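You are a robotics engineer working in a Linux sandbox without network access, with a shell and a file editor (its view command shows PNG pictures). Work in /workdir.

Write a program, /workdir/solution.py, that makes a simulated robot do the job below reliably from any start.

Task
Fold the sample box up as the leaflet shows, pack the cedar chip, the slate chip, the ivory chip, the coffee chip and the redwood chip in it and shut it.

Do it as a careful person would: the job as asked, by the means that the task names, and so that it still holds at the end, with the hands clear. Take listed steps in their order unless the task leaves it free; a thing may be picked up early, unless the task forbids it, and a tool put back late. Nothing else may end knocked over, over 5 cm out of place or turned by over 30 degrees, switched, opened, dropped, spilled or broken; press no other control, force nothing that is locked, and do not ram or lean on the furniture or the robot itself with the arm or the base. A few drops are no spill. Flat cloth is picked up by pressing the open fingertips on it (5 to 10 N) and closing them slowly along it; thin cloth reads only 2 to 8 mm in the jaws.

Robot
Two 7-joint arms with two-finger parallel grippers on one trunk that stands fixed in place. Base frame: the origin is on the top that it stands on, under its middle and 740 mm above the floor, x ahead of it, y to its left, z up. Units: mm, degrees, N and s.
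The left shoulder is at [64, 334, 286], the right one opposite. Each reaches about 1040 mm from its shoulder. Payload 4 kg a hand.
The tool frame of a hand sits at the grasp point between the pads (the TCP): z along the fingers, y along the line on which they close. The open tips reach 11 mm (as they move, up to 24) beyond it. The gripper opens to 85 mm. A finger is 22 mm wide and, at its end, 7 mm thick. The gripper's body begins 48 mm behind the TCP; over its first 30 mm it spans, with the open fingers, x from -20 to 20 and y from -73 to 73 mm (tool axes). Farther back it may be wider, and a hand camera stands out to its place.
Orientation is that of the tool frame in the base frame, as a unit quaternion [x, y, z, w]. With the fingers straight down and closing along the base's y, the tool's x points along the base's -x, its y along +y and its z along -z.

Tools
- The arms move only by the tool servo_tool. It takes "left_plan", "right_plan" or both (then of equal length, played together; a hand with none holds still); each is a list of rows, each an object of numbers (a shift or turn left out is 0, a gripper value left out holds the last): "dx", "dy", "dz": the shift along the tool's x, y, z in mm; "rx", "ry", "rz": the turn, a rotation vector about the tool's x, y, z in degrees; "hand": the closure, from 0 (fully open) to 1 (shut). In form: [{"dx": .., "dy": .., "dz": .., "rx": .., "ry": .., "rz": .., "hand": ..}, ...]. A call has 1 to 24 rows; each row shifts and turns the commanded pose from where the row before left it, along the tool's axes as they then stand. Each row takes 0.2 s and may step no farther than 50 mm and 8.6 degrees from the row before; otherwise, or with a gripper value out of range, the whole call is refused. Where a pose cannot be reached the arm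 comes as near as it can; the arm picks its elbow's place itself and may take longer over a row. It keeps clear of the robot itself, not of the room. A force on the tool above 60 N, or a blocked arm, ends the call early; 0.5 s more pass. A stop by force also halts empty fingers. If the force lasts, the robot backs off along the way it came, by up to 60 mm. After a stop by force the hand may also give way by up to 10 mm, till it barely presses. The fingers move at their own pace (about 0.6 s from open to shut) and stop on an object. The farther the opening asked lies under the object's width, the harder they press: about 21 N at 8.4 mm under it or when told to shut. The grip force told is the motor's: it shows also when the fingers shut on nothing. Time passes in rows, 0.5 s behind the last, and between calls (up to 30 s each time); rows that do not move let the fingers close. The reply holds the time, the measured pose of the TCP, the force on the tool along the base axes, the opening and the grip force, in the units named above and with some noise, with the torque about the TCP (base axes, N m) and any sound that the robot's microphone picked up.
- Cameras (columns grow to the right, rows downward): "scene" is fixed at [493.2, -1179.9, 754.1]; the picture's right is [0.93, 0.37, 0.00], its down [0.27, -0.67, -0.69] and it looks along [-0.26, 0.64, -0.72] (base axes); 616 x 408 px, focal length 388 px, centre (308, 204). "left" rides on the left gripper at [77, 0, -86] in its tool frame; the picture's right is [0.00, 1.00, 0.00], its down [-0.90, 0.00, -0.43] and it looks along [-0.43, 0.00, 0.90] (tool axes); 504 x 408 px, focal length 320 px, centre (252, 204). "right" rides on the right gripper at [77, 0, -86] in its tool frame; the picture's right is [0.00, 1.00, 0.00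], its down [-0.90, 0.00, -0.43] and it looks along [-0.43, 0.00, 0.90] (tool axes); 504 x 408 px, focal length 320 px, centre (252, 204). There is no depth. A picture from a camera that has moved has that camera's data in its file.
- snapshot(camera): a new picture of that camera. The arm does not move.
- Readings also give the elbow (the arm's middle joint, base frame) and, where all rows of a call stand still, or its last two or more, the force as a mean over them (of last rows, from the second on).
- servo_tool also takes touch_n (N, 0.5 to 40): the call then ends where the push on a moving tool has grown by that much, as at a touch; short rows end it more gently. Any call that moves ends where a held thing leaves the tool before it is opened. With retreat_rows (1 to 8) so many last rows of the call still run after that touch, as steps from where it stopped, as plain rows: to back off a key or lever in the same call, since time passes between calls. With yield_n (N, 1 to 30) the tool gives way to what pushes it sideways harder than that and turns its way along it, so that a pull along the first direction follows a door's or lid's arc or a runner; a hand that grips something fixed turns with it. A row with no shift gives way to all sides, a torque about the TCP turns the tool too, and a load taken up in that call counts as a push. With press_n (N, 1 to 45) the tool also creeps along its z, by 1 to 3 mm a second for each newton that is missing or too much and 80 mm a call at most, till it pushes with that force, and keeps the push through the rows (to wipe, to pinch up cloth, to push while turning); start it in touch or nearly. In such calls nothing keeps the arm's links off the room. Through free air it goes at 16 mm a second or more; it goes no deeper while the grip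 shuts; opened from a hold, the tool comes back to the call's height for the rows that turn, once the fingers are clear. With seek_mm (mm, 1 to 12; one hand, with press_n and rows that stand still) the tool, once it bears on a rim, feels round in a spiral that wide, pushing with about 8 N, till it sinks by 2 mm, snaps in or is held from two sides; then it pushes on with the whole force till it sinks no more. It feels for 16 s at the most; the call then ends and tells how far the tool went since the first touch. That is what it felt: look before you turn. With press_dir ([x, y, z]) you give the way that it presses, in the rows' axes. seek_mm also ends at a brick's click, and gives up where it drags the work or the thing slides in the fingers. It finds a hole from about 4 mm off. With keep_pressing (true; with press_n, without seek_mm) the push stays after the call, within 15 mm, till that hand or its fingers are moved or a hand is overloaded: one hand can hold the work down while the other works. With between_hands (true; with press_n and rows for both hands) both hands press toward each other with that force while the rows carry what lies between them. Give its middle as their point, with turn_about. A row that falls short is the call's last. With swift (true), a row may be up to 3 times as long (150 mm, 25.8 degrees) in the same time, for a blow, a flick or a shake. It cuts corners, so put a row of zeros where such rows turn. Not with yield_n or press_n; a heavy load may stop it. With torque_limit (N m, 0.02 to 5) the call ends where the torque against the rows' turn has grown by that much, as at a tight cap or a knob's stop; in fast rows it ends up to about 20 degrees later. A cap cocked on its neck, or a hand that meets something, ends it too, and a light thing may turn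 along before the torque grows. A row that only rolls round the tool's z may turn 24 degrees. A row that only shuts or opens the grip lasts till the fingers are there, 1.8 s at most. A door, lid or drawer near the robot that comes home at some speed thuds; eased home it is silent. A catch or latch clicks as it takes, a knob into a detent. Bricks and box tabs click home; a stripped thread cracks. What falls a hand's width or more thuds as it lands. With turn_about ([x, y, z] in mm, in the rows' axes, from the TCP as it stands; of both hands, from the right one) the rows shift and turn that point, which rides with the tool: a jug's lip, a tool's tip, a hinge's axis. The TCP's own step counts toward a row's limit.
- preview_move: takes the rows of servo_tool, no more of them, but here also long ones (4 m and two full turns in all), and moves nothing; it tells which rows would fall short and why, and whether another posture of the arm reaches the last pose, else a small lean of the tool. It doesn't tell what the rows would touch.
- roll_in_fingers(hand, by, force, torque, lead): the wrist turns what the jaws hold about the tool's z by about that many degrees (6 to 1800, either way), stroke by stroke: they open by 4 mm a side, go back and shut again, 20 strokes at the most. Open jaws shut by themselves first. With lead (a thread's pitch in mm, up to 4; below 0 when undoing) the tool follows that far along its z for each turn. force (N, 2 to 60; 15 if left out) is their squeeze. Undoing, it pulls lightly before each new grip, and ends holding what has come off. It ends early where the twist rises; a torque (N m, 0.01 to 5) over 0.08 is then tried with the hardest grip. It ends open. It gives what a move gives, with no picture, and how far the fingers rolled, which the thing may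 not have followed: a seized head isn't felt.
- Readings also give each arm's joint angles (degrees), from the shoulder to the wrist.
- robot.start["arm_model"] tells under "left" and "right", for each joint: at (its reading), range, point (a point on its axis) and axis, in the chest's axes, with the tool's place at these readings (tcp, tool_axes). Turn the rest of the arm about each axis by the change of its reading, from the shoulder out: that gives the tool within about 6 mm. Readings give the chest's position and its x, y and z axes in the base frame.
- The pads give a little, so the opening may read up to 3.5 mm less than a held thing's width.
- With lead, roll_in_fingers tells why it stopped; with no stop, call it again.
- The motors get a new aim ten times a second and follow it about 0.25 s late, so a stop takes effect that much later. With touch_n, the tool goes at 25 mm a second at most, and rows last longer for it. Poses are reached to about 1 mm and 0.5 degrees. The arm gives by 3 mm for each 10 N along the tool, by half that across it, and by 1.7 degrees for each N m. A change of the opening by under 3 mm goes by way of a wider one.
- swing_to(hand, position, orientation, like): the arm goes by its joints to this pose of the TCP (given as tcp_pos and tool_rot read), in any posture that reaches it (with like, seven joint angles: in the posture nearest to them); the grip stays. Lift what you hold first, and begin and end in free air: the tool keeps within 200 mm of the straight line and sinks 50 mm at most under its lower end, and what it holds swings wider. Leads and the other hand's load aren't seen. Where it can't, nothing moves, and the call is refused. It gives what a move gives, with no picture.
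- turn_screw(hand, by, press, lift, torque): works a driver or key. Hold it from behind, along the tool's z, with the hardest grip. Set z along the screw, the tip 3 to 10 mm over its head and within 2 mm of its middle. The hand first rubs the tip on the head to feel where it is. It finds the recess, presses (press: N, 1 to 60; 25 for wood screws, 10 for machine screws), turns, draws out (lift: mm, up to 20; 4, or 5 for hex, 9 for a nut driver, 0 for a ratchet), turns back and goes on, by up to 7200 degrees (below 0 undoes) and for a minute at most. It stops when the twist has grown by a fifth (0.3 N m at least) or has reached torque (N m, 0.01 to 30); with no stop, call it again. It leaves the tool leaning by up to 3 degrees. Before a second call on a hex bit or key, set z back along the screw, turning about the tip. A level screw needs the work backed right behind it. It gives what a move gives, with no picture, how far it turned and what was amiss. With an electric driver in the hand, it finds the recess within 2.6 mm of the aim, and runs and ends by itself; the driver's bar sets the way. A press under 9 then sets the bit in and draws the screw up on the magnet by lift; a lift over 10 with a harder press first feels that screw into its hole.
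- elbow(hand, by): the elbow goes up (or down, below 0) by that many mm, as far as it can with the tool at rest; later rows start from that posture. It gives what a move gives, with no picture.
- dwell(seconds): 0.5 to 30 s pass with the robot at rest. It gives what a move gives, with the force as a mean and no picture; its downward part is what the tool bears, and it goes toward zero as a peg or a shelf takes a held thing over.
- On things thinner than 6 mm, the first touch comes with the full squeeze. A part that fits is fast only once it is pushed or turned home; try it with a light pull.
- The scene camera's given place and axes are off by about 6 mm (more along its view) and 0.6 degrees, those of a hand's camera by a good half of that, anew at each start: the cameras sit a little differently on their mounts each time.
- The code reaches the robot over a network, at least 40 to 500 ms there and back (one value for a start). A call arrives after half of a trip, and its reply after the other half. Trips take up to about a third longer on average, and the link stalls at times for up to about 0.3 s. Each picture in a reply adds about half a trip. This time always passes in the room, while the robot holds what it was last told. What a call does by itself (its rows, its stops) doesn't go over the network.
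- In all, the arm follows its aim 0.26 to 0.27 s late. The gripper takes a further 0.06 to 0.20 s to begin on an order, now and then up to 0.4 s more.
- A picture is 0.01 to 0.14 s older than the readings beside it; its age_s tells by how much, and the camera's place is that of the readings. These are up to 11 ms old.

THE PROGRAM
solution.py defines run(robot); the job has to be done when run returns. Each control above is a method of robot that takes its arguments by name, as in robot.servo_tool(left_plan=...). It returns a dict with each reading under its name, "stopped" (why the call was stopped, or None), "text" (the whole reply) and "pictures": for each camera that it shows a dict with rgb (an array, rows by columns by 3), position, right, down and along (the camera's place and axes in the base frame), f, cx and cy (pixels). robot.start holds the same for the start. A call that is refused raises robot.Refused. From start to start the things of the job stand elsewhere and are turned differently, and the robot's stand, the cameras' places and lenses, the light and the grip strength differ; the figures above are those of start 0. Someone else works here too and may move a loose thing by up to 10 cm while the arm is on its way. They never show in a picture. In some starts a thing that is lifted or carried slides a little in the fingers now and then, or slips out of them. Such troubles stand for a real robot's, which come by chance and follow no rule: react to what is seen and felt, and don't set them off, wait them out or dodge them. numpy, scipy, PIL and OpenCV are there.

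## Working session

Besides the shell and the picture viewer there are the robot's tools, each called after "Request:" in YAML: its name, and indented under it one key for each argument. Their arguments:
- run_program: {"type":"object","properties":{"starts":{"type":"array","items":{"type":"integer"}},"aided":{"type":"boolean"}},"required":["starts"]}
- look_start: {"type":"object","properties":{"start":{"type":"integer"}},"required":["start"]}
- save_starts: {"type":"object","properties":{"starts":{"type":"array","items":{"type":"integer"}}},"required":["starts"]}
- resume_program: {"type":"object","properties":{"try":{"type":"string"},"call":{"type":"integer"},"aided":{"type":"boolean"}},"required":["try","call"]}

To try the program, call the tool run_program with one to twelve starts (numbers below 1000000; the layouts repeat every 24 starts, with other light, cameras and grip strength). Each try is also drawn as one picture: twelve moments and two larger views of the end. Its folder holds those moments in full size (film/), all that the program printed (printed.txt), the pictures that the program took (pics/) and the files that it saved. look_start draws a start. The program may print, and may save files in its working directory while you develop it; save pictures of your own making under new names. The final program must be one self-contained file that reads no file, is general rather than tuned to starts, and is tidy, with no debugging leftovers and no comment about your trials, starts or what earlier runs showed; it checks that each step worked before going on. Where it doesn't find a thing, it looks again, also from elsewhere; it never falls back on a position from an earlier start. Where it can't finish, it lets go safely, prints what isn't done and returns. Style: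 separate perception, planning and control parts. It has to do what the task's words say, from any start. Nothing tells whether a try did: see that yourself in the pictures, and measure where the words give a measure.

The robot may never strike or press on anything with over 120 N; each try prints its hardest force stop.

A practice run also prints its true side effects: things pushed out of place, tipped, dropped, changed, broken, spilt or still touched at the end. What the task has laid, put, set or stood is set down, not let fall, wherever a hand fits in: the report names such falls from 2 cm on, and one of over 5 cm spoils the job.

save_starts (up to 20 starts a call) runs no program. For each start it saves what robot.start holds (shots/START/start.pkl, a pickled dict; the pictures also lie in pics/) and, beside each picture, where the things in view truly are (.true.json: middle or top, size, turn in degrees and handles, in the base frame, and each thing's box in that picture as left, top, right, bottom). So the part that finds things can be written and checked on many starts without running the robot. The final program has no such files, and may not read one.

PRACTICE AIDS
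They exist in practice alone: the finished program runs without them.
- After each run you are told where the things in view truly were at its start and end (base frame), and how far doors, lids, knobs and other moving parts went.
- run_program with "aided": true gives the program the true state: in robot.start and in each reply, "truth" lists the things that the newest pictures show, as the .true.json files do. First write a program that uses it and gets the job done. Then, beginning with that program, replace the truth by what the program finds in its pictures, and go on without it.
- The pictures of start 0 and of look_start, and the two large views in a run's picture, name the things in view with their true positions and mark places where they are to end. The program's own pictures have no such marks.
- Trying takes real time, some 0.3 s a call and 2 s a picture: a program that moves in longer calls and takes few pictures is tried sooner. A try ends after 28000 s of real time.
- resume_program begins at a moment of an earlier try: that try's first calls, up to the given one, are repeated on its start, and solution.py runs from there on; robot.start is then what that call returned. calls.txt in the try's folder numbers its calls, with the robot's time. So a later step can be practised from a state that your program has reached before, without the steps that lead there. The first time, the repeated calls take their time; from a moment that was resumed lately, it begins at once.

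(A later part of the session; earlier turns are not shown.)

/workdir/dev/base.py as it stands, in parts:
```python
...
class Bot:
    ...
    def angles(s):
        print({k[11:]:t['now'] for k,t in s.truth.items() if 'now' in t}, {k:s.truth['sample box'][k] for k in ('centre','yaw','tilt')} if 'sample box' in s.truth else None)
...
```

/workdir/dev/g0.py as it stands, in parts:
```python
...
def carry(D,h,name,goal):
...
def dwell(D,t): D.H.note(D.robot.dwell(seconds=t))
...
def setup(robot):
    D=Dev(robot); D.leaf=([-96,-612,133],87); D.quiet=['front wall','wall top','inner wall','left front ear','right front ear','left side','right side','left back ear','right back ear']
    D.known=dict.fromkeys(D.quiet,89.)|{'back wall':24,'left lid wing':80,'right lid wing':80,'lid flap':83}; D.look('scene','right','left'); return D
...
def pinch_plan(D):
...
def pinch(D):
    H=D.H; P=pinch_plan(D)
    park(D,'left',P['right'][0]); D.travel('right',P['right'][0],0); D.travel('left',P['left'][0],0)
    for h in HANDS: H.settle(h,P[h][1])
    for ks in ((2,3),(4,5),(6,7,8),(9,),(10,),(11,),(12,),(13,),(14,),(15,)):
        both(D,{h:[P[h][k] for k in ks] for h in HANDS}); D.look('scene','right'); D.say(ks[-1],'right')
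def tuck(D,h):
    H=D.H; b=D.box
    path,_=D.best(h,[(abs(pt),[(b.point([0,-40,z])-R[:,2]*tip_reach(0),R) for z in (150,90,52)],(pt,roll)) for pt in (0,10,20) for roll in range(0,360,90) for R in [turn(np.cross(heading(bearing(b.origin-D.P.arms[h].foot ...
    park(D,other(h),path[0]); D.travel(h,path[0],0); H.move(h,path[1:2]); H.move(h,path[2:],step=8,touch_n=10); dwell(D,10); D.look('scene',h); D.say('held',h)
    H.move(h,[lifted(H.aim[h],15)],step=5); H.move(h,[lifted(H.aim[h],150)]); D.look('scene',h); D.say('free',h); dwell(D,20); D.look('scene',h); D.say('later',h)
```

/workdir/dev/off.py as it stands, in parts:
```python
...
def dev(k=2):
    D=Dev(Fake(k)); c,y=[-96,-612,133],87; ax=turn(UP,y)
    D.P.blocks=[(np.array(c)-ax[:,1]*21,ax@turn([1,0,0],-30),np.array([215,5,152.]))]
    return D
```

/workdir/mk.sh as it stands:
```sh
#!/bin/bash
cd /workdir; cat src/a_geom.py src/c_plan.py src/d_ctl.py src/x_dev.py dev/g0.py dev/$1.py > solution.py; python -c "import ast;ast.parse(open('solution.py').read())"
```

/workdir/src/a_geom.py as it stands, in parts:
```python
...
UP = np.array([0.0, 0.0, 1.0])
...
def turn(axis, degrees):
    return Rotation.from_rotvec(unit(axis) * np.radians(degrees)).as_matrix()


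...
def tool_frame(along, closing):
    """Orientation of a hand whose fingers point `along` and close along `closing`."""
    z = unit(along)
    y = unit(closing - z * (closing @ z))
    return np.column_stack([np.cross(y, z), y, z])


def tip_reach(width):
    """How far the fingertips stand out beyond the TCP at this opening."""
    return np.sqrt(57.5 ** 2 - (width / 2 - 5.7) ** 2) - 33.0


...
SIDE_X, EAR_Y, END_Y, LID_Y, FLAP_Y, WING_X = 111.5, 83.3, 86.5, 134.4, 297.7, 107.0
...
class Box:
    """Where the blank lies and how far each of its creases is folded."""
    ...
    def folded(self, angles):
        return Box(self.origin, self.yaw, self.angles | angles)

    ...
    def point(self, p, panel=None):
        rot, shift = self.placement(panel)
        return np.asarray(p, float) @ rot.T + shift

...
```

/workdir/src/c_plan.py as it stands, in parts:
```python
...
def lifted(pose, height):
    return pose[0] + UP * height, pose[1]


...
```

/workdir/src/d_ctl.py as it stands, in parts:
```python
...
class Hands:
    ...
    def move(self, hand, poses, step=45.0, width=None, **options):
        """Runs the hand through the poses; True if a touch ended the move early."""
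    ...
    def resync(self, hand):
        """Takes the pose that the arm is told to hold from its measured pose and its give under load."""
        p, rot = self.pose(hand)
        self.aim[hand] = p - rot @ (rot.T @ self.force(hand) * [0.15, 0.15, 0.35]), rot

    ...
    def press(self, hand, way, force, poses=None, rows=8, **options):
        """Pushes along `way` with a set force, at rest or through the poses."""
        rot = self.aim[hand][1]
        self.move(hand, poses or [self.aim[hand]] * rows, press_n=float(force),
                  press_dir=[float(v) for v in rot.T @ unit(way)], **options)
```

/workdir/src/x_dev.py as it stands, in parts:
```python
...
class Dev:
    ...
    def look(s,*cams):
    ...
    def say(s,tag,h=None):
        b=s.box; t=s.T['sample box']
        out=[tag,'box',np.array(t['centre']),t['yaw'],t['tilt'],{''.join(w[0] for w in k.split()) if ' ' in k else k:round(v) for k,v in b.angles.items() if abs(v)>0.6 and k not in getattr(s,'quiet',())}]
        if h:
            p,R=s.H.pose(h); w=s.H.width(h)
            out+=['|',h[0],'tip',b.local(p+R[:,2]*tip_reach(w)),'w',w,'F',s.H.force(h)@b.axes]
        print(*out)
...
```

Request:
resume_program:
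  try: "054_start2"
  call: 284
  aided: true

```text
start 2: the program ran to its end; ended at 888 s after 164 calls; force stops 0; side effects: none; picture: runs/068_start2/film.png
truly, at the start (base frame, mm): sample box middle [285.0, -547.0, 2.0], turned -179.0 degrees; cedar chip middle [235.0, -258.0, 10.0], turned -21.0 degrees; sample box inside top [285.0, -548.0, 3.0], turned -179.0 degrees; slate chip middle [335.0, -249.0, 10.0], turned -178.0 degrees; ivory chip middle [273.0, -144.0, 10.0], turned 155.0 degrees; coffee chip middle [152.0, -151.0, 10.0], turned -4.0 degrees; redwood chip middle [144.0, -254.0, 10.0], turned -98.0 degrees; sample box left side middle [420.0, -544.0, 2.0], turned to 0.0 degrees (shut 90.0, open 0.0); sample box left back ear middle [422.0, -654.0, 2.0], turned to 0.0 degrees (shut 90.0, open 0.0); sample box left front ear middle [418.0, -431.0, 2.0], turned to -0.0 degrees (shut 90.0, open 0.0); sample box left lid wing middle [415.0, -763.0, 2.0], turned to 0.0 degrees (shut 90.0, open 0.0); sample box back wall middle [287.0, -657.0, 2.0], turned to -0.0 degrees (shut 90.0, open 0.0); sample box front wall middle [282.0, -436.0, 2.0], turned to -0.0 degrees (shut 90.0, open 0.0); sample box lid middle [289.0, -763.0, 2.0], turned to 0.0 degrees (shut 90.0, open 0.0); sample box wall top middle [282.0, -408.0, 2.0], turned to -0.0 degrees (shut 90.0, open 0.0); sample box inner wall middle [281.0, -382.0, 2.0], turned to -0.0 degrees (shut 90.0, open 0.0)
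truly, at the end (base frame, mm): sample box middle [305.0, -492.0, 2.0], turned -161.0 degrees; cedar chip middle [315.0, -525.0, 13.0], turned -161.0 degrees; sample box inside top [305.0, -493.0, 3.0], turned -161.0 degrees; slate chip middle [251.0, -495.0, 13.0], turned 19.0 degrees; ivory chip middle [249.0, -496.0, 32.0], turned 19.0 degrees; coffee chip middle [350.0, -459.0, 32.0], turned -161.0 degrees; redwood chip middle [349.0, -457.0, 13.0], turned 19.0 degrees; sample box wall top middle [277.0, -413.0, 50.0], turned to 83.9 degrees (shut 90.0, open 0.0); sample box right side middle [200.0, -528.0, 26.0], turned to 89.6 degrees (shut 90.0, open 0.0); sample box right front ear middle [200.0, -440.0, 26.0], turned to 89.6 degrees (shut 90.0, open 0.0); sample box inner wall middle [279.0, -416.0, 27.0], turned to 95.2 degrees (shut 90.0, open 0.0); sample box front wall middle [276.0, -410.0, 26.0], turned to 89.4 degrees (shut 90.0, open 0.0); sample box right back ear middle [253.0, -599.0, 26.0], turned to 88.2 degrees (shut 90.0, open 0.0); sample box back wall middle [341.0, -594.0, 11.0], turned to 24.1 degrees (shut 90.0, open 0.0); sample box left side middle [410.0, -455.0, 26.0], turned to 90.1 degrees (shut 90.0, open 0.0); sample box left back ear middle [413.0, -544.0, 25.0], turned to 85.5 degrees (shut 90.0, open 0.0)
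truly, parts that move: sample box left side turns from 90 (shut) to 0 (open) degrees: 0 at the start, 0 to 149.1 on the way, 90.1 at the end; sample box left back ear turns from 90 (shut) to 0 (open) degrees: 0 at the start, -38.3 to 146 on the way, 85.5 at the end; sample box left front ear turns from 90 (shut) to 0 (open) degrees: -0 at the start, -38.4 to 152 on the way, 89.6 at the end; sample box left lid wing turns from 90 (shut) to 0 (open) degrees: 0 at the start, 0 to 92.9 on the way, 53.1 at the end; sample box back wall turns from 90 (shut) to 0 (open) degrees: -0 at the start, -2.2 to 64.8 on the way, 24.1 at the end; sample box front wall turns from 90 (shut) to 0 (open) degrees: -0 at the start, -0.1 to 90.5 on the way, 89.4 at the end; sample box lid turns from 90 (shut) to 0 (open) degrees: 0 at the start, -1.9 to 2.5 on the way, -1 at the end; sample box wall top turns from 90 (shut) to 0 (open) degrees: -0 at the start, -2.2 to 97.9 on the way, 83.9 at the end
3] 10 51.5
free box [ 251. -497.    2.] -166.0 0 {'bw': 26, 'lid': -2, 'llw': 53} | r tip [-145.4  186.3  136.5] w 34.9 F [-0.7 -0.6 -0.1]
 crimp right lid wing 22.917976123861806 15 -1
end box [ 263. -502.   35.] -168.0 23 {'bw': 24, 'lid': -1, 'rlw': 99, 'llw': 53} | r tip [102.6 229.5  24.8] w 5.9 F [ 0.  -0.4  0.6]
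free box [ 247. -491.    2.] -165.0 0 {'bw': 24, 'lid': -2, 'rlw': 57, 'llw': 53} | r tip [144.4 211.6 142. ] w 34.8 F [-0.1  0.  -0.1]
 best right 18.2 (0, -20)
gripped 2.8
moved 2.8
carried box [ 190. -591.    2.] -92.0 0 {'bw': 24, 'lid': -2, 'rlw': 57, 'llw': 53} | r tip [112.2   0.  103.1] w 39.9 F [-0.4 -0.   0.2]
 crimp lid flap 11.395839112367288 30 1
elbow [41, 41] 2 33.1
elbow [74, 45] 2 21.4
end box [ 194. -587.   35.] -93.0 23 {'bw': 24, 'lf': 100, 'rlw': 57, 'llw': 53} | r tip [ -1.2 287.3  28.2] w 6.6 F [-0.   0.5  0.5]
elbow [237, 75] 2 -18.2
elbow [171, 40] 15 20.1
free box [ 189. -590.    2.] -92.0 0 {'bw': 24, 'lid': -1, 'lf': 60, 'rlw': 57, 'llw': 53} | r tip [-34.7 287.5 164.3] w 34.9 F [0.3 0.9 0.2]
 best right 18.5 (0, -20)
elbow [73, 48] 4 60.5
gripped 2.7
moved 2.7
carried box [ 122. -535.    2.] -94.0 0 {'bw': 24, 'lid': -1, 'lf': 60, 'rlw': 57, 'llw': 53} | r tip [113.6   0.6 103.2] w 40.1 F [ 0.   0.  -0.9]
 pair -18.0 right [50, 0, 1] (-50.0, 160.0, 0, 30, -1)
mid box [ 130. -536.   37.] -94.0 24 {'bw': 24, 'lf': 133, 'rlw': 57, 'llw': 53} | r tip [ 51.3 280.3  24.6] w 0.1 F [-0.7  2.3  3.5]
end box [ 130. -536.   37.] -94.0 24 {'bw': 24, 'lf': 160, 'rlw': 57, 'llw': 53} | r tip [ 51.4 271.9  12.6] w 0.1 F [1.6 1.6 2.1]
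free box [ 120. -532.    2.] -94.0 0 {'bw': 24, 'lid': -1, 'lf': 96, 'rlw': 57, 'llw': 53} | r tip [ 54.4 332.7 108.4] w 0.1 F [-0.1  0.1  0.2]
 best right -4.2 (50, -20)
gripped 2.6
moved 2.6
carried box [ 301. -495.    2.] -160.0 0 {'bw': 24, 'lid': -1, 'lf': 96, 'rlw': 57, 'llw': 53} | r tip [-111.5   46.6  103.7] w 39.9 F [ 0.   0.  -0.7]
cedar chip 15.061657847007965 right -25
elbow [78, 67] 5 60.8
elbow [79, 50] 9 58.5
elbow [73, 53] 3 54.8
  at [ 1.  34.8 13. ] 0.0
redwood chip 15.860508775398316 left 30
elbow [76, 15] 4 81.9
  at [-53.  -18.8  13. ] 0.0
slate chip 12.992621995018474 right -20
elbow [76, 15] 24 50.5
  at [ 52.  -14.7  13. ] 0.0
coffee chip 13.440125998624815 right -20
elbow [76, 54] 2 51.9
  at [-53.3 -16.6  32. ] 0.0
ivory chip 9.451133035659474 right -10
  at [ 54.3 -14.4  32. ] 0.0
end box [ 305. -492.    2.] -161.0 0 {'bw': 24, 'lid': -1, 'lf': 96, 'rlw': 57, 'llw': 53}
```

```bash
cd /workdir && tail -3 runs/068_start2/calls.txt && cat > dev/g2.py <<'E'
def run(robot):
    D=setup(robot); D.known|={'left lid wing':53,'right lid wing':57,'lid flap':96}; D.look('scene','right')
    carry(D,'right','left side',Box((300,-520),290)); D.look()
    pinch(D); tuck(D,'right')
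E
./mk.sh g2; cat dev/m2.py dev/off.py
```

```text
446 887.4 s servo_tool
447 887.6 s snapshot
448 888.0 s snapshot
import sys; sys.path.insert(0,'dev'); exec(open('dev/off.py').read())
D=dev(2)
A={'left side':88,'right side':88,'left front ear':90,'right front ear':90,'left back ear':88,'right back ear':88,'front wall':90,'wall top':90,'inner wall':90,'back wall':24,'left lid wing':55,'right lid wing':55,'lid flap':97}
for p in ((280,-520,275),(300,-450,270),(300,-520,290),(300,-450,250)):
    D.box=Box(p[:2],p[2],A); pinch_plan(D)
A|={'left lid wing':0,'right lid wing':0,'lid flap':0}
for p,n in (((249,-503,195),'left lid wing'),((249,-503,195),'right lid wing'),((190,-590,268),'lid flap')):
    D.box=Box(p[:2],p[2],A); print(crimp_best(D,'right',n)[1:3])
import pickle,sys,time; sys.path.insert(0,'/workdir')
from solution import *
class Fake:
    def __init__(s,k): s.start=pickle.load(open(f'/workdir/shots/{k}/start.pkl','rb'))
def dev(k=2):
    D=Dev(Fake(k)); c,y=[-96,-612,133],87; ax=turn(UP,y)
    D.P.blocks=[(np.array(c)-ax[:,1]*21,ax@turn([1,0,0],-30),np.array([215,5,152.]))]
    return D
```

Request:
resume_program:
  try: "068_start2"
  call: 448
  aided: true

```text
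start 2: the program ran to its end; ended at 1001 s after 64 calls; force stops 0; side effects: none; picture: runs/069_start2/film.png
truly, at the start (base frame, mm): sample box middle [285.0, -547.0, 2.0], turned -179.0 degrees; cedar chip middle [235.0, -258.0, 10.0], turned -21.0 degrees; sample box inside top [285.0, -548.0, 3.0], turned -179.0 degrees; slate chip middle [335.0, -249.0, 10.0], turned -178.0 degrees; ivory chip middle [273.0, -144.0, 10.0], turned 155.0 degrees; coffee chip middle [152.0, -151.0, 10.0], turned -4.0 degrees; redwood chip middle [144.0, -254.0, 10.0], turned -98.0 degrees; sample box left side middle [420.0, -544.0, 2.0], turned to 0.0 degrees (shut 90.0, open 0.0); sample box left back ear middle [422.0, -654.0, 2.0], turned to 0.0 degrees (shut 90.0, open 0.0); sample box left front ear middle [418.0, -431.0, 2.0], turned to -0.0 degrees (shut 90.0, open 0.0); sample box left lid wing middle [415.0, -763.0, 2.0], turned to 0.0 degrees (shut 90.0, open 0.0); sample box back wall middle [287.0, -657.0, 2.0], turned to -0.0 degrees (shut 90.0, open 0.0); sample box front wall middle [282.0, -436.0, 2.0], turned to -0.0 degrees (shut 90.0, open 0.0); sample box lid middle [289.0, -763.0, 2.0], turned to 0.0 degrees (shut 90.0, open 0.0); sample box wall top middle [282.0, -408.0, 2.0], turned to -0.0 degrees (shut 90.0, open 0.0); sample box inner wall middle [281.0, -382.0, 2.0], turned to -0.0 degrees (shut 90.0, open 0.0)
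truly, at the end (base frame, mm): sample box middle [66.0, -614.0, 2.0], turned -68.0 degrees; cedar chip middle [99.0, -602.0, 13.0], turned -68.0 degrees; sample box inside top [68.0, -613.0, 3.0], turned -68.0 degrees; slate chip middle [73.0, -667.0, 13.0], turned 112.0 degrees; ivory chip middle [73.0, -668.0, 32.0], turned 112.0 degrees; coffee chip middle [33.0, -569.0, 32.0], turned -68.0 degrees; redwood chip middle [30.0, -571.0, 13.0], turned 112.0 degrees; sample box wall top middle [-11.0, -645.0, 50.0], turned to 83.9 degrees (shut 90.0, open 0.0); sample box inner wall middle [-8.0, -644.0, 27.0], turned to 95.2 degrees (shut 90.0, open 0.0); sample box front wall middle [-14.0, -646.0, 26.0], turned to 89.4 degrees (shut 90.0, open 0.0); leaflet middle [-154.0, -629.0, 133.0], turned 90.0 degrees; sample box right side middle [108.0, -717.0, 26.0], turned to 89.6 degrees (shut 90.0, open 0.0); sample box left side middle [25.0, -511.0, 26.0], turned to 90.1 degrees (shut 90.0, open 0.0); sample box left back ear middle [113.0, -504.0, 25.0], turned to 86.5 degrees (shut 90.0, open 0.0); sample box back wall middle [166.0, -573.0, 13.0], turned to 27.5 degrees (shut 90.0, open 0.0); sample box lid middle [253.0, -538.0, 61.0], turned to -0.3 degrees (shut 90.0, open 0.0)
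truly, parts that move: sample box left side turns from 90 (shut) to 0 (open) degrees: 0 at the start, 0 to 90.2 on the way, 90.1 at the end; sample box left back ear turns from 90 (shut) to 0 (open) degrees: 0 at the start, 0 to 87.6 on the way, 86.5 at the end; sample box left front ear turns from 90 (shut) to 0 (open) degrees: -0 at the start, -0 to 89.6 on the way, 89.6 at the end; sample box left lid wing turns from 90 (shut) to 0 (open) degrees: 0 at the start, 0 to 92.9 on the way, 53.4 at the end; sample box back wall turns from 90 (shut) to 0 (open) degrees: -0 at the start, -0 to 57.5 on the way, 27.5 at the end; sample box front wall turns from 90 (shut) to 0 (open) degrees: -0 at the start, -0 to 89.4 on the way, 89.4 at the end; sample box lid turns from 90 (shut) to 0 (open) degrees: 0 at the start, -1.9 to 6.3 on the way, -0.3 at the end; sample box wall top turns from 90 (shut) to 0 (open) degrees: -0 at the start, -0 to 83.9 on the way, 83.9 at the end
 best right 16.2 (0, -20)
gripped 2.9
moved 2.9
carried box [ 303. -519.    2.] -70.0 0 {'bw': 24, 'lid': -1, 'lf': 96, 'rlw': 57, 'llw': 53} | r tip [-110.7   -3.3  102.9] w 40.1 F [0.1 0.6 0.8]
pinch -23 [(-1, 25, -10, -1), (1, 15, 0, -1)]
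3 box [ 303. -521.    2.] -70.0 0 {'bw': 25, 'lid': -1, 'lf': 96, 'rlw': 91, 'llw': 80} | r tip [119.9 236.2  84.2] w 0.1 F [6.2 0.3 0. ]
5 box [ 297. -525.    3.] -70.0 1 {'bw': 50, 'lid': 3, 'lf': 96, 'rlw': 93, 'llw': 81} | r tip [117.3 177.  148.3] w 0.1 F [6.4 0.2 0.3]
8 box [ 196. -562.    5.] -70.0 2 {'bw': 57, 'lid': 6, 'lf': 96, 'rlw': 94, 'llw': 82} | r tip [117.1 147.7 166.1] w 0.1 F [ 5.2 -0.6 -0.9]
9 box [ 157. -575.    2.] -70.0 0 {'bw': 54, 'lid': 6, 'lf': 96, 'rlw': 93, 'llw': 82} | r tip [117.9 160.  154.2] w 0.1 F [6.7 1.5 0.9]
10 box [ 105. -595.    2.] -70.0 0 {'bw': 43, 'lid': 5, 'lf': 96, 'rlw': 95, 'llw': 82} | r tip [116.3 190.3 134.8] w 0.1 F [6.3 1.9 1.4]
11 box [  72. -608.    2.] -69.0 0 {'bw': 36, 'lid': 3, 'lf': 96, 'rlw': 95, 'llw': 82} | r tip [119.5 207.2 114.9] w 0.1 F [5.3 1.6 2.7]
12 box [  66. -615.    2.] -68.0 0 {'bw': 30, 'lid': 3, 'lf': 96, 'rlw': 96, 'llw': 76} | r tip [118.9 203.9  92.9] w 0.1 F [7.2 2.1 2.4]
13 box [  66. -615.    2.] -69.0 0 {'bw': 26, 'lid': 2, 'lf': 96, 'rlw': 94, 'llw': 68} | r tip [116.2 198.9  69.6] w 0.1 F [6.2 1.6 3.7]
14 box [  66. -614.    2.] -68.0 0 {'bw': 28, 'lf': 96, 'rlw': 57, 'llw': 53} | r tip [141.6 194.6  66.9] w 0.1 F [0.6 1.4 0.4]
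15 box [  66. -614.    2.] -68.0 0 {'bw': 28, 'lf': 96, 'rlw': 57, 'llw': 53} | r tip [146.9 194.9 158.3] w 0.1 F [ 1.1  0.4 -0.6]
 best right 6.7 (0, 0)
held box [  66. -614.    2.] -68.0 0 {'bw': 28, 'lf': 96, 'rlw': 57, 'llw': 53} | r tip [  2.  -42.5  50.2] w 0.1 F [-0.   0.4 -0.1]
free box [  66. -614.    2.] -68.0 0 {'bw': 28, 'lf': 96, 'rlw': 57, 'llw': 53} | r tip [  2.7 -45.4 217.2] w 0.1 F [ 0.1 -0.7 -0.4]
later box [  66. -614.    2.] -68.0 0 {'bw': 28, 'lf': 96, 'rlw': 57, 'llw': 53} | r tip [  2.9 -45.3 217.1] w 0.1 F [-0.4  1.  -0.3]
```

```bash
cd /workdir && cat >> dev/g0.py <<'E'
def pinch_path(b,s,lean,pitch,flip,along=132,d=22,sweep=44):
    name='right lid wing' if s>0 else 'left lid wing'; X,Y=b.axes[:,0],b.axes[:,1]
    c4,c5=b.angles['back wall'],b.angles['lid']
    def pose(c4,c5,phi,out=0,up=0,fwd=0):
        Q=turn(X,pitch+np.interp(c4+c5,[55,98],[-sweep/2,sweep/2])); R=Q@turn(Y,s*lean)@tool_frame(-UP,flip*Y)
        p=b.folded({'back wall':c4,'lid':c5,name:phi}).point([s*(WING_X+d),LID_Y+along,0],name)
        tip=p+X*s*out+R[:,0]*np.sign(R[:,0]@X)*s*11+UP*up-Y*fwd
        return tip-R[:,2]*tip_reach(0),R
    f0=b.angles[name]
    path=[pose(c4,c5,f0,30,90),pose(c4,c5,f0,30),pose(c4,c5,f0),pose(c4,c5,108)]
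    path+=[pose(a,c,108,up=u,fwd=f) for a,c,u,f in ((40,1,0,0),(53,2,0,0),(66,4,0,0),(78,6,-1,2),(90,10,-3,5),(90,25,-4,10),(90,38,-4,13),(90,50,-3,15),(90,62,-2,15),(90,73,0,15))]
    return path+[pose(90,73,108,25,fwd=15),pose(90,73,108,30,90,fwd=15)]
E
cat > dev/m2.py <<'E'
import sys; sys.path.insert(0,'dev'); exec(open('dev/off.py').read())
D=dev(2)
A={'left side':88,'right side':88,'left front ear':90,'right front ear':90,'left back ear':88,'right back ear':88,'front wall':90,'wall top':90,'inner wall':90,'back wall':24,'left lid wing':55,'right lid wing':55,'lid flap':97}
for p in ((280,-520,275),(300,-450,270),(300,-520,290),(300,-450,290),(300,-450,310)):
    D.box=Box(p[:2],p[2],A); pinch_plan(D)
E
./mk.sh g2; python dev/m2.py; sed -n '/^44[6-9]/,/^47/p' runs/069_start2/calls.txt | tr '\n' ';'; cat runs/067_start2/printed.txt | tail -12
```

```text
pinch 1026 [(-1, 35, 0, 1), (1, 15, 20, -1)]
pinch 1002 [(-1, 35, 10, 1), (1, 15, 10, -1)]
pinch 1020 [(-1, 25, -20, 1), (1, 15, 20, -1)]
pinch 1004 [(-1, 25, -20, -1), (1, 15, 10, -1)]
pinch 1047 [(-1, 15, -20, -1), (1, 15, 10, -1)]
446 887.4 s servo_tool;447 887.6 s snapshot;448 888.0 s snapshot;449 888.3 s snapshot;450 888.6 s snapshot;451 888.9 s snapshot;452 889.2 s snapshot;453 889.5 s snapshot;454 892.2 s servo_tool;455 894.9 s servo_tool;456 898.7 s servo_tool;457 901.6 s servo_tool;458 901.9 s snapshot;459 902.2 s snapshot;460 907.2 s servo_tool;461 912.8 s servo_tool;462 914.7 s servo_tool;463 916.2 s servo_tool;464 917.4 s servo_tool;465 918.7 s servo_tool;466 919.9 s servo_tool;467 921.6 s servo_tool;468 921.9 s snapshot;469 922.1 s snapshot;470 925.0 s servo_tool;10 box [ 280. -430.    2.] -161.0 0 {'bw': 90, 'lid': 52, 'lf': 99, 'rs': 90, 'rbe': 90, 'rlw': 96, 'ls': 90, 'lbe': 90, 'llw': 94} | r tip [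 0.2 38.4 90.3] w 0.0 F [-0.7  0.7  2.6]
11 box [ 280. -430.    2.] -161.0 0 {'bw': 90, 'lid': 57, 'lf': 99, 'rs': 90, 'rbe': 90, 'rlw': 96, 'ls': 90, 'lbe': 90, 'llw': 94} | r tip [ 1.  37.6 84. ] w 0.0 F [-1.   0.5  2. ]
12 box [ 280. -430.    2.] -161.0 0 {'bw': 90, 'lid': 62, 'lf': 99, 'rs': 90, 'rbe': 90, 'rlw': 96, 'ls': 90, 'lbe': 90, 'llw': 94} | r tip [ 0.8 35.6 77.7] w 0.0 F [-0.7  1.3  2.5]
13 box [ 280. -430.    2.] -161.0 0 {'bw': 90, 'lid': 68, 'lf': 99, 'rs': 90, 'rbe': 90, 'rlw': 96, 'ls': 90, 'lbe': 90, 'llw': 94} | r tip [ 0.8 34.6 71.9] w 0.0 F [-0.3  0.5  2.9]
14 box [ 280. -430.    2.] -161.0 0 {'bw': 90, 'lid': 74, 'lf': 99, 'rs': 90, 'rbe': 90, 'rlw': 96, 'ls': 90, 'lbe': 90, 'llw': 94} | r tip [ 1.1 34.7 65.5] w 0.0 F [-0.1 -0.8  2.5]
15 box [ 280. -430.    2.] -161.0 0 {'bw': 90, 'lid': 81, 'lf': 99, 'rs': 90, 'rbe': 90, 'rlw': 96, 'ls': 90, 'lbe': 90, 'llw': 94} | r tip [ 0.7 34.6 59. ] w 0.0 F [ 0.2 -1.3  2.4]
16 box [ 280. -430.    2.] -161.0 0 {'bw': 89, 'lid': 87, 'lf': 98, 'rs': 90, 'rbe': 90, 'rlw': 96, 'ls': 90, 'lbe': 90, 'llw': 94} | r tip [ 0.8 35.6 55.1] w 0.0 F [ 1.4 -0.   3.2]
17 box [ 280. -430.    2.] -161.0 0 {'bw': 89, 'lid': 91, 'lf': 98, 'rs': 90, 'rbe': 90, 'rlw': 96, 'ls': 90, 'lbe': 90, 'llw': 94} | r tip [ 0.9 35.5 51.2] w 0.0 F [ 0.6 -0.6  1.3]
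held box [ 280. -430.    2.] -161.0 0 {'bw': 89, 'lid': 91, 'lf': 98, 'rs': 90, 'rbe': 90, 'rlw': 96, 'ls': 90, 'lbe': 90, 'llw': 94} | r tip [ 0.8 35.7 51. ] w 0.0 F [-0.5  0.3  2. ]
free box [ 280. -430.    2.] -161.0 0 {'bw': 52, 'lid': 56, 'lf': 98, 'rs': 90, 'rbe': 90, 'rlw': 96, 'ls': 90, 'lbe': 90, 'llw': 94} | r tip [  0.9  33.3 215.4] w 0.0 F [-0.9  0.1  0.9]
later box [ 280. -430.    2.] -161.0 0 {'bw': 52, 'lid': 56, 'lf': 98, 'rs': 90, 'rbe': 90, 'rlw': 96, 'ls': 90, 'lbe': 90, 'llw': 94} | r tip [  1.   33.4 215. ] w 0.0 F [ 0.5 -0.8 -0.4]
[]
```

```bash
cd /workdir && sed -i 's/along=132,d=22,sweep=44/along=132,d=22,sweep=30/; s/np.interp(c4+c5,\[55,98\]/np.interp(c4+c5,[55,85]/' dev/g0.py && sed -i 's/for p in (.*/for p in ((300,-450,270),(300,-450,280),(300,-450,290),(300,-400,280),(330,-420,280),(330,-480,280)):/' dev/m2.py && ./mk.sh g2; python dev/m2.py
```

```text
pinch 999 [(-1, 25, 20, 1), (1, 15, 10, -1)]
pinch -4 [(-1, 35, 10, 1), (1, 15, 10, -1)]
pinch -6 [(-1, 25, -20, -1), (1, 15, 10, -1)]
pinch -15 [(-1, 25, 0, -1), (1, 15, 0, -1)]
pinch -13 [(-1, 25, 0, -1), (1, 15, 10, -1)]
pinch 1001 [(-1, 35, 10, 1), (1, 15, 20, -1)]
```

```bash
cd /workdir && sed -i 's/Box((300,-520),290)/Box((300,-420),282)/' dev/g2.py && ./mk.sh g2
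```

```text
(no output)
```

Request:
resume_program:
  try: "068_start2"
  call: 448
  aided: true

```text
start 2: the program ran to its end; ended at 1003 s after 65 calls; force stops 0; side effects: none; picture: runs/070_start2/film.png
truly, at the start (base frame, mm): sample box middle [285.0, -547.0, 2.0], turned -179.0 degrees; cedar chip middle [235.0, -258.0, 10.0], turned -21.0 degrees; sample box inside top [285.0, -548.0, 3.0], turned -179.0 degrees; slate chip middle [335.0, -249.0, 10.0], turned -178.0 degrees; ivory chip middle [273.0, -144.0, 10.0], turned 155.0 degrees; coffee chip middle [152.0, -151.0, 10.0], turned -4.0 degrees; redwood chip middle [144.0, -254.0, 10.0], turned -98.0 degrees; sample box left side middle [420.0, -544.0, 2.0], turned to 0.0 degrees (shut 90.0, open 0.0); sample box left back ear middle [422.0, -654.0, 2.0], turned to 0.0 degrees (shut 90.0, open 0.0); sample box left front ear middle [418.0, -431.0, 2.0], turned to -0.0 degrees (shut 90.0, open 0.0); sample box left lid wing middle [415.0, -763.0, 2.0], turned to 0.0 degrees (shut 90.0, open 0.0); sample box back wall middle [287.0, -657.0, 2.0], turned to -0.0 degrees (shut 90.0, open 0.0); sample box front wall middle [282.0, -436.0, 2.0], turned to -0.0 degrees (shut 90.0, open 0.0); sample box lid middle [289.0, -763.0, 2.0], turned to 0.0 degrees (shut 90.0, open 0.0); sample box wall top middle [282.0, -408.0, 2.0], turned to -0.0 degrees (shut 90.0, open 0.0); sample box inner wall middle [281.0, -382.0, 2.0], turned to -0.0 degrees (shut 90.0, open 0.0)
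truly, at the end (base frame, mm): sample box middle [224.0, -437.0, 2.0], turned -78.0 degrees; cedar chip middle [259.0, -431.0, 13.0], turned -77.0 degrees; sample box inside top [226.0, -437.0, 3.0], turned -78.0 degrees; slate chip middle [221.0, -491.0, 13.0], turned 102.0 degrees; ivory chip middle [222.0, -492.0, 32.0], turned 102.0 degrees; coffee chip middle [199.0, -387.0, 32.0], turned -78.0 degrees; redwood chip middle [195.0, -388.0, 13.0], turned 102.0 degrees; sample box wall top middle [142.0, -455.0, 50.0], turned to 83.8 degrees (shut 90.0, open 0.0); sample box inner wall middle [146.0, -454.0, 27.0], turned to 95.3 degrees (shut 90.0, open 0.0); sample box front wall middle [139.0, -456.0, 26.0], turned to 89.4 degrees (shut 90.0, open 0.0); sample box right side middle [248.0, -546.0, 26.0], turned to 89.6 degrees (shut 90.0, open 0.0); sample box left side middle [200.0, -328.0, 26.0], turned to 90.0 degrees (shut 90.0, open 0.0); sample box left back ear middle [289.0, -336.0, 25.0], turned to 86.6 degrees (shut 90.0, open 0.0); sample box back wall middle [329.0, -414.0, 13.0], turned to 29.1 degrees (shut 90.0, open 0.0); sample box lid middle [420.0, -394.0, 63.0], turned to -1.4 degrees (shut 90.0, open 0.0); sample box right lid wing middle [441.0, -509.0, 78.0], turned to 57.2 degrees (shut 90.0, open 0.0)
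truly, parts that move: sample box left side turns from 90 (shut) to 0 (open) degrees: 0 at the start, 0 to 90.1 on the way, 90 at the end; sample box left back ear turns from 90 (shut) to 0 (open) degrees: 0 at the start, 0 to 88.6 on the way, 86.6 at the end; sample box left front ear turns from 90 (shut) to 0 (open) degrees: -0 at the start, -0 to 89.6 on the way, 89.6 at the end; sample box left lid wing turns from 90 (shut) to 0 (open) degrees: 0 at the start, 0 to 88.8 on the way, 53.4 at the end; sample box back wall turns from 90 (shut) to 0 (open) degrees: -0 at the start, -0 to 90.5 on the way, 29.1 at the end; sample box front wall turns from 90 (shut) to 0 (open) degrees: -0 at the start, -0 to 89.4 on the way, 89.4 at the end; sample box lid turns from 90 (shut) to 0 (open) degrees: 0 at the start, -1.4 to 13.4 on the way, -1.4 at the end; sample box wall top turns from 90 (shut) to 0 (open) degrees: -0 at the start, -0 to 83.9 on the way, 83.8 at the end
 best right 19.8 (0, -20)
gripped 2.9
moved 2.9
carried box [ 302. -418.    2.] -78.0 0 {'bw': 24, 'lf': 96, 'rlw': 57, 'llw': 53} | r tip [-109.9   -2.5  103.3] w 39.6 F [-0.2 -0.7  0.1]
pinch -13 [(-1, 25, 0, -1), (1, 15, 0, -1)]
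3 box [ 301. -419.    2.] -78.0 0 {'bw': 25, 'lid': -1, 'lf': 96, 'rlw': 92, 'llw': 84} | r tip [118.4 240.1  90.5] w 0.2 F [ 4.7 -0.9  0.6]
5 box [ 297. -422.    3.] -77.0 1 {'bw': 50, 'lid': 3, 'lf': 96, 'rlw': 95, 'llw': 87} | r tip [118.3 174.3 158. ] w 0.2 F [4.5 1.  0.4]
8 box [ 224. -437.    2.] -78.0 0 {'bw': 64, 'lid': 11, 'lf': 96, 'rlw': 94, 'llw': 86} | r tip [116.7 118.6 169.8] w 0.2 F [4.1 0.6 1.4]
9 box [ 224. -437.    2.] -78.0 0 {'bw': 74, 'lid': 13, 'lf': 96, 'rlw': 95, 'llw': 86} | r tip [116.   80.2 154.6] w 0.2 F [2.8 0.5 2.2]
10 box [ 224. -437.    2.] -77.0 0 {'bw': 83, 'lid': 13, 'lf': 96, 'rlw': 96, 'llw': 89} | r tip [115.8  51.8 134.9] w 0.2 F [3.1 0.2 1. ]
11 box [ 224. -437.    2.] -77.0 0 {'bw': 90, 'lid': 13, 'lf': 96, 'rlw': 95, 'llw': 89} | r tip [115.9  33.4 112. ] w 0.2 F [ 2.5 -0.1  0.6]
12 box [ 224. -437.    2.] -78.0 0 {'bw': 29, 'lid': -1, 'lf': 96, 'rlw': 57, 'llw': 53} | r tip [112.5  24.7  88. ] w 0.2 F [ 0.6  0.1 -0.1]
13 box [ 224. -437.    2.] -78.0 0 {'bw': 29, 'lid': -1, 'lf': 96, 'rlw': 57, 'llw': 53} | r tip [114.3  18.   65.4] w 0.2 F [-0.  -0.7  1.2]
14 box [ 224. -437.    2.] -78.0 0 {'bw': 29, 'lid': -1, 'lf': 96, 'rlw': 57, 'llw': 53} | r tip [139.4  18.5  64.6] w 0.2 F [-0.8  0.3  0.3]
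15 box [ 224. -437.    2.] -78.0 0 {'bw': 29, 'lid': -1, 'lf': 96, 'rlw': 57, 'llw': 53} | r tip [143.5  19.1 156.4] w 0.2 F [-0.  -0.6 -0.1]
 best right 3.4 (20, 0)
elbow [79, 58] 7 69.4
held box [ 224. -437.    2.] -78.0 0 {'bw': 29, 'lid': -1, 'lf': 96, 'rlw': 57, 'llw': 53} | r tip [  3.3 -42.2  51.4] w 0.2 F [-0.3  0.5  0.1]
free box [ 224. -437.    2.] -78.0 0 {'bw': 29, 'lid': -1, 'lf': 96, 'rlw': 57, 'llw': 53} | r tip [  5.  -43.3 218.6] w 0.2 F [ 1.1 -0.3 -0.6]
later box [ 224. -437.    2.] -78.0 0 {'bw': 29, 'lid': -1, 'lf': 96, 'rlw': 57, 'llw': 53} | r tip [  4.7 -43.3 218.1] w 0.2 F [-0.7 -0.4 -0.1]
```

```bash
cd /workdir && tail -14 runs/067_start2/calls.txt | tr '\n' ';'; cat > dev/g3.py <<'E'
def run(robot):
    D=setup(robot); H=D.H; h='right'; H.resync(h)
    for k in range(20):
        r=robot.dwell(seconds=30)
        if k%4==0: print(k,r['right_force'])
    D.look('scene',h); D.say('held',h)
    H.move(h,[lifted(H.aim[h],15)],step=5); H.move(h,[lifted(H.aim[h],150)]); D.look('scene',h); D.say('free',h)
E
./mk.sh g3
```

```text
768 1345.5 s snapshot;769 1346.6 s servo_tool;770 1346.8 s snapshot;771 1347.1 s snapshot;772 1357.9 s dwell;773 1358.1 s snapshot;774 1358.4 s snapshot;775 1359.8 s servo_tool;776 1361.4 s servo_tool;777 1361.6 s snapshot;778 1361.9 s snapshot;779 1372.7 s dwell;780 1372.9 s snapshot;781 1373.2 s snapshot;
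```

Request:
resume_program:
  try: "067_start2"
  call: 774
  aided: true

```text
start 2: the program ran to its end; ended at 1978 s after 29 calls; force stops 0; side effects: none; picture: runs/071_start2/film.png
truly, at the start (base frame, mm): sample box middle [285.0, -547.0, 2.0], turned -179.0 degrees; cedar chip middle [235.0, -258.0, 10.0], turned -21.0 degrees; sample box inside top [285.0, -548.0, 3.0], turned -179.0 degrees; slate chip middle [335.0, -249.0, 10.0], turned -178.0 degrees; ivory chip middle [273.0, -144.0, 10.0], turned 155.0 degrees; coffee chip middle [152.0, -151.0, 10.0], turned -4.0 degrees; redwood chip middle [144.0, -254.0, 10.0], turned -98.0 degrees; sample box left side middle [420.0, -544.0, 2.0], turned to 0.0 degrees (shut 90.0, open 0.0); sample box left back ear middle [422.0, -654.0, 2.0], turned to 0.0 degrees (shut 90.0, open 0.0); sample box left front ear middle [418.0, -431.0, 2.0], turned to -0.0 degrees (shut 90.0, open 0.0); sample box left lid wing middle [415.0, -763.0, 2.0], turned to 0.0 degrees (shut 90.0, open 0.0); sample box back wall middle [287.0, -657.0, 2.0], turned to -0.0 degrees (shut 90.0, open 0.0); sample box front wall middle [282.0, -436.0, 2.0], turned to -0.0 degrees (shut 90.0, open 0.0); sample box lid middle [289.0, -763.0, 2.0], turned to 0.0 degrees (shut 90.0, open 0.0); sample box wall top middle [282.0, -408.0, 2.0], turned to -0.0 degrees (shut 90.0, open 0.0); sample box inner wall middle [281.0, -382.0, 2.0], turned to -0.0 degrees (shut 90.0, open 0.0)
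truly, at the end (base frame, mm): sample box middle [280.0, -430.0, 2.0], turned -161.0 degrees; slate chip middle [225.0, -434.0, 13.0], turned 19.0 degrees; ivory chip middle [226.0, -439.0, 32.0], turned 19.0 degrees; coffee chip middle [326.0, -404.0, 32.0], turned -161.0 degrees; redwood chip middle [325.0, -398.0, 13.0], turned 19.0 degrees; sample box lid flap middle [294.0, -472.0, 184.0], turned to 97.9 degrees (shut 90.0, open 0.0); sample box lid middle [309.0, -514.0, 117.0], turned to 56.8 degrees (shut 90.0, open 0.0); sample box wall top middle [252.0, -351.0, 50.0], turned to 84.2 degrees (shut 90.0, open 0.0); sample box back wall middle [313.0, -526.0, 21.0], turned to 52.6 degrees (shut 90.0, open 0.0); sample box inner wall middle [254.0, -355.0, 27.0], turned to 94.9 degrees (shut 90.0, open 0.0); sample box right side middle [174.0, -467.0, 26.0], turned to 89.5 degrees (shut 90.0, open 0.0); sample box left side middle [385.0, -393.0, 26.0], turned to 89.2 degrees (shut 90.0, open 0.0); sample box front wall middle [251.0, -348.0, 26.0], turned to 89.4 degrees (shut 90.0, open 0.0); sample box left front ear middle [330.0, -324.0, 26.0], turned to 89.6 degrees (shut 90.0, open 0.0)
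truly, parts that move: sample box left side turns from 90 (shut) to 0 (open) degrees: 0 at the start, 0 to 89.8 on the way, 89.2 at the end; sample box left back ear turns from 90 (shut) to 0 (open) degrees: 0 at the start, 0 to 90.1 on the way, 89.5 at the end; sample box left front ear turns from 90 (shut) to 0 (open) degrees: -0 at the start, -0 to 89.6 on the way, 89.6 at the end; sample box left lid wing turns from 90 (shut) to 0 (open) degrees: 0 at the start, 0 to 94.3 on the way, 94.3 at the end; sample box back wall turns from 90 (shut) to 0 (open) degrees: -0 at the start, -0 to 90.5 on the way, 52.6 at the end; sample box front wall turns from 90 (shut) to 0 (open) degrees: -0 at the start, -0 to 89.4 on the way, 89.4 at the end; sample box lid turns from 90 (shut) to 0 (open) degrees: 0 at the start, -1.2 to 91.6 on the way, 56.8 at the end; sample box wall top turns from 90 (shut) to 0 (open) degrees: -0 at the start, -0 to 84.2 on the way, 84.2 at the end
0 [0.1, 0.4, 2.9]
4 [-1.5, -0.5, 2.4]
8 [0.6, -0.2, 1.4]
12 [-0.4, -0.3, 1.6]
16 [0.8, 0.6, 1.8]
held box [ 280. -430.    2.] -161.0 0 {'bw': 89, 'lid': 92, 'lf': 98, 'rlw': 96, 'llw': 94} | r tip [ 0.7 35.4 50.9] w 0.0 F [0.3 0.5 1. ]
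free box [ 280. -430.    2.] -161.0 0 {'bw': 53, 'lid': 57, 'lf': 98, 'rlw': 96, 'llw': 94} | r tip [  0.1  33.5 215.2] w 0.0 F [-0.2  0.1  0.1]
```

```bash
cd /workdir && cat > dev/g3.py <<'E'
def run(robot):
    D=setup(robot); H=D.H; h='right'; H.resync(h); Y=D.box.axes[:,1]; p,R=H.aim[h]
    H.move(h,[(p+UP*2-Y*20,R),(p+UP*2-Y*100,R)],step=8); D.look('scene',h); D.say('front',h)
    for f in (3,8,15,25):
        H.press(h,-UP,f); D.look('scene',h); D.say(f,h); print(D.sounds)
    H.move(h,[lifted(H.aim[h],15)],step=5); H.move(h,[lifted(H.aim[h],150)]); D.look('scene',h); D.say('free',h)
E
./mk.sh g3
```

```text
(no output)
```

Request:
resume_program:
  try: "067_start2"
  call: 774
  aided: true

```text
start 2: the program ran to its end; ended at 1379 s after 22 calls; force stops 0; side effects: none; picture: runs/072_start2/film.png
truly, at the start (base frame, mm): sample box middle [285.0, -547.0, 2.0], turned -179.0 degrees; cedar chip middle [235.0, -258.0, 10.0], turned -21.0 degrees; sample box inside top [285.0, -548.0, 3.0], turned -179.0 degrees; slate chip middle [335.0, -249.0, 10.0], turned -178.0 degrees; ivory chip middle [273.0, -144.0, 10.0], turned 155.0 degrees; coffee chip middle [152.0, -151.0, 10.0], turned -4.0 degrees; redwood chip middle [144.0, -254.0, 10.0], turned -98.0 degrees; sample box left side middle [420.0, -544.0, 2.0], turned to 0.0 degrees (shut 90.0, open 0.0); sample box left back ear middle [422.0, -654.0, 2.0], turned to 0.0 degrees (shut 90.0, open 0.0); sample box left front ear middle [418.0, -431.0, 2.0], turned to -0.0 degrees (shut 90.0, open 0.0); sample box left lid wing middle [415.0, -763.0, 2.0], turned to 0.0 degrees (shut 90.0, open 0.0); sample box back wall middle [287.0, -657.0, 2.0], turned to -0.0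 degrees (shut 90.0, open 0.0); sample box front wall middle [282.0, -436.0, 2.0], turned to -0.0 degrees (shut 90.0, open 0.0); sample box lid middle [289.0, -763.0, 2.0], turned to 0.0 degrees (shut 90.0, open 0.0); sample box wall top middle [282.0, -408.0, 2.0], turned to -0.0 degrees (shut 90.0, open 0.0); sample box inner wall middle [281.0, -382.0, 2.0], turned to -0.0 degrees (shut 90.0, open 0.0)
truly, at the end (base frame, mm): sample box middle [280.0, -430.0, 2.0], turned -161.0 degrees; cedar chip middle [295.0, -462.0, 13.0], turned -165.0 degrees; sample box inside top [281.0, -432.0, 3.0], turned -161.0 degrees; slate chip middle [225.0, -434.0, 13.0], turned 19.0 degrees; ivory chip middle [226.0, -440.0, 32.0], turned 19.0 degrees; coffee chip middle [326.0, -404.0, 32.0], turned -161.0 degrees; redwood chip middle [325.0, -398.0, 13.0], turned 19.0 degrees; sample box lid flap middle [298.0, -483.0, 188.0], turned to 98.4 degrees (shut 90.0, open 0.0); sample box wall top middle [252.0, -351.0, 50.0], turned to 84.0 degrees (shut 90.0, open 0.0); sample box lid middle [311.0, -520.0, 117.0], turned to 55.2 degrees (shut 90.0, open 0.0); sample box inner wall middle [254.0, -355.0, 27.0], turned to 95.1 degrees (shut 90.0, open 0.0); sample box front wall middle [251.0, -348.0, 26.0], turned to 89.4 degrees (shut 90.0, open 0.0); sample box right lid wing middle [206.0, -537.0, 115.0], turned to 96.5 degrees (shut 90.0, open 0.0); sample box right side middle [175.0, -467.0, 26.0], turned to 89.9 degrees (shut 90.0, open 0.0); sample box right back ear middle [228.0, -537.0, 26.0], turned to 88.6 degrees (shut 90.0, open 0.0); sample box back wall middle [314.0, -526.0, 20.0], turned to 50.4 degrees (shut 90.0, open 0.0)
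truly, parts that move: sample box left side turns from 90 (shut) to 0 (open) degrees: 0 at the start, 0 to 89.8 on the way, 89.8 at the end; sample box left back ear turns from 90 (shut) to 0 (open) degrees: 0 at the start, 0 to 0 on the way, 0 at the end; sample box left front ear turns from 90 (shut) to 0 (open) degrees: -0 at the start, -0 to -0 on the way, -0 at the end; sample box left lid wing turns from 90 (shut) to 0 (open) degrees: 0 at the start, 0 to 0 on the way, 0 at the end; sample box back wall turns from 90 (shut) to 0 (open) degrees: -0 at the start, -0 to 90.5 on the way, 50.4 at the end; sample box front wall turns from 90 (shut) to 0 (open) degrees: -0 at the start, -0 to 89.4 on the way, 89.4 at the end; sample box lid turns from 90 (shut) to 0 (open) degrees: 0 at the start, 0 to 92.2 on the way, 55.2 at the end; sample box wall top turns from 90 (shut) to 0 (open) degrees: -0 at the start, -0 to 84 on the way, 84 at the end
front box [ 280. -430.    2.] -161.0 0 {'bw': 90, 'lid': 90, 'lf': 98, 'rlw': 80, 'llw': 80} | r tip [  1.6 -66.6  51.4] w 0.0 F [0.2 0.2 1.2]
3 box [ 280. -430.    2.] -161.0 0 {'bw': 90, 'lid': 92, 'lf': 98, 'rlw': 80, 'llw': 80} | r tip [  1.5 -66.4  45.8] w 0.0 F [0.4 0.4 0.9]
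[]
8 box [ 280. -430.    2.] -161.0 0 {'bw': 90, 'lid': 92, 'lf': 98, 'rlw': 80, 'llw': 80} | r tip [  1.  -65.7  44.2] w 0.0 F [ 1.8 -0.5  8.9]
[]
15 box [ 280. -430.    2.] -161.0 0 {'bw': 90, 'lid': 92, 'lf': 99, 'rlw': 80, 'llw': 80} | r tip [  0.9 -65.9  43.9] w 0.0 F [ 0.3 -0.9 13.6]
[]
25 box [ 280. -430.    2.] -161.0 0 {'bw': 90, 'lid': 92, 'lf': 100, 'rlw': 80, 'llw': 80} | r tip [  1.  -65.8  43.7] w 0.0 F [ 0.5 -1.4 24.5]
[]
free box [ 280. -430.    2.] -161.0 0 {'bw': 50, 'lid': 55, 'lf': 98, 'rlw': 96, 'llw': 80} | r tip [  3.5 -66.7 201.8] w 0.0 F [ 0.2 -0.5  0.8]
```

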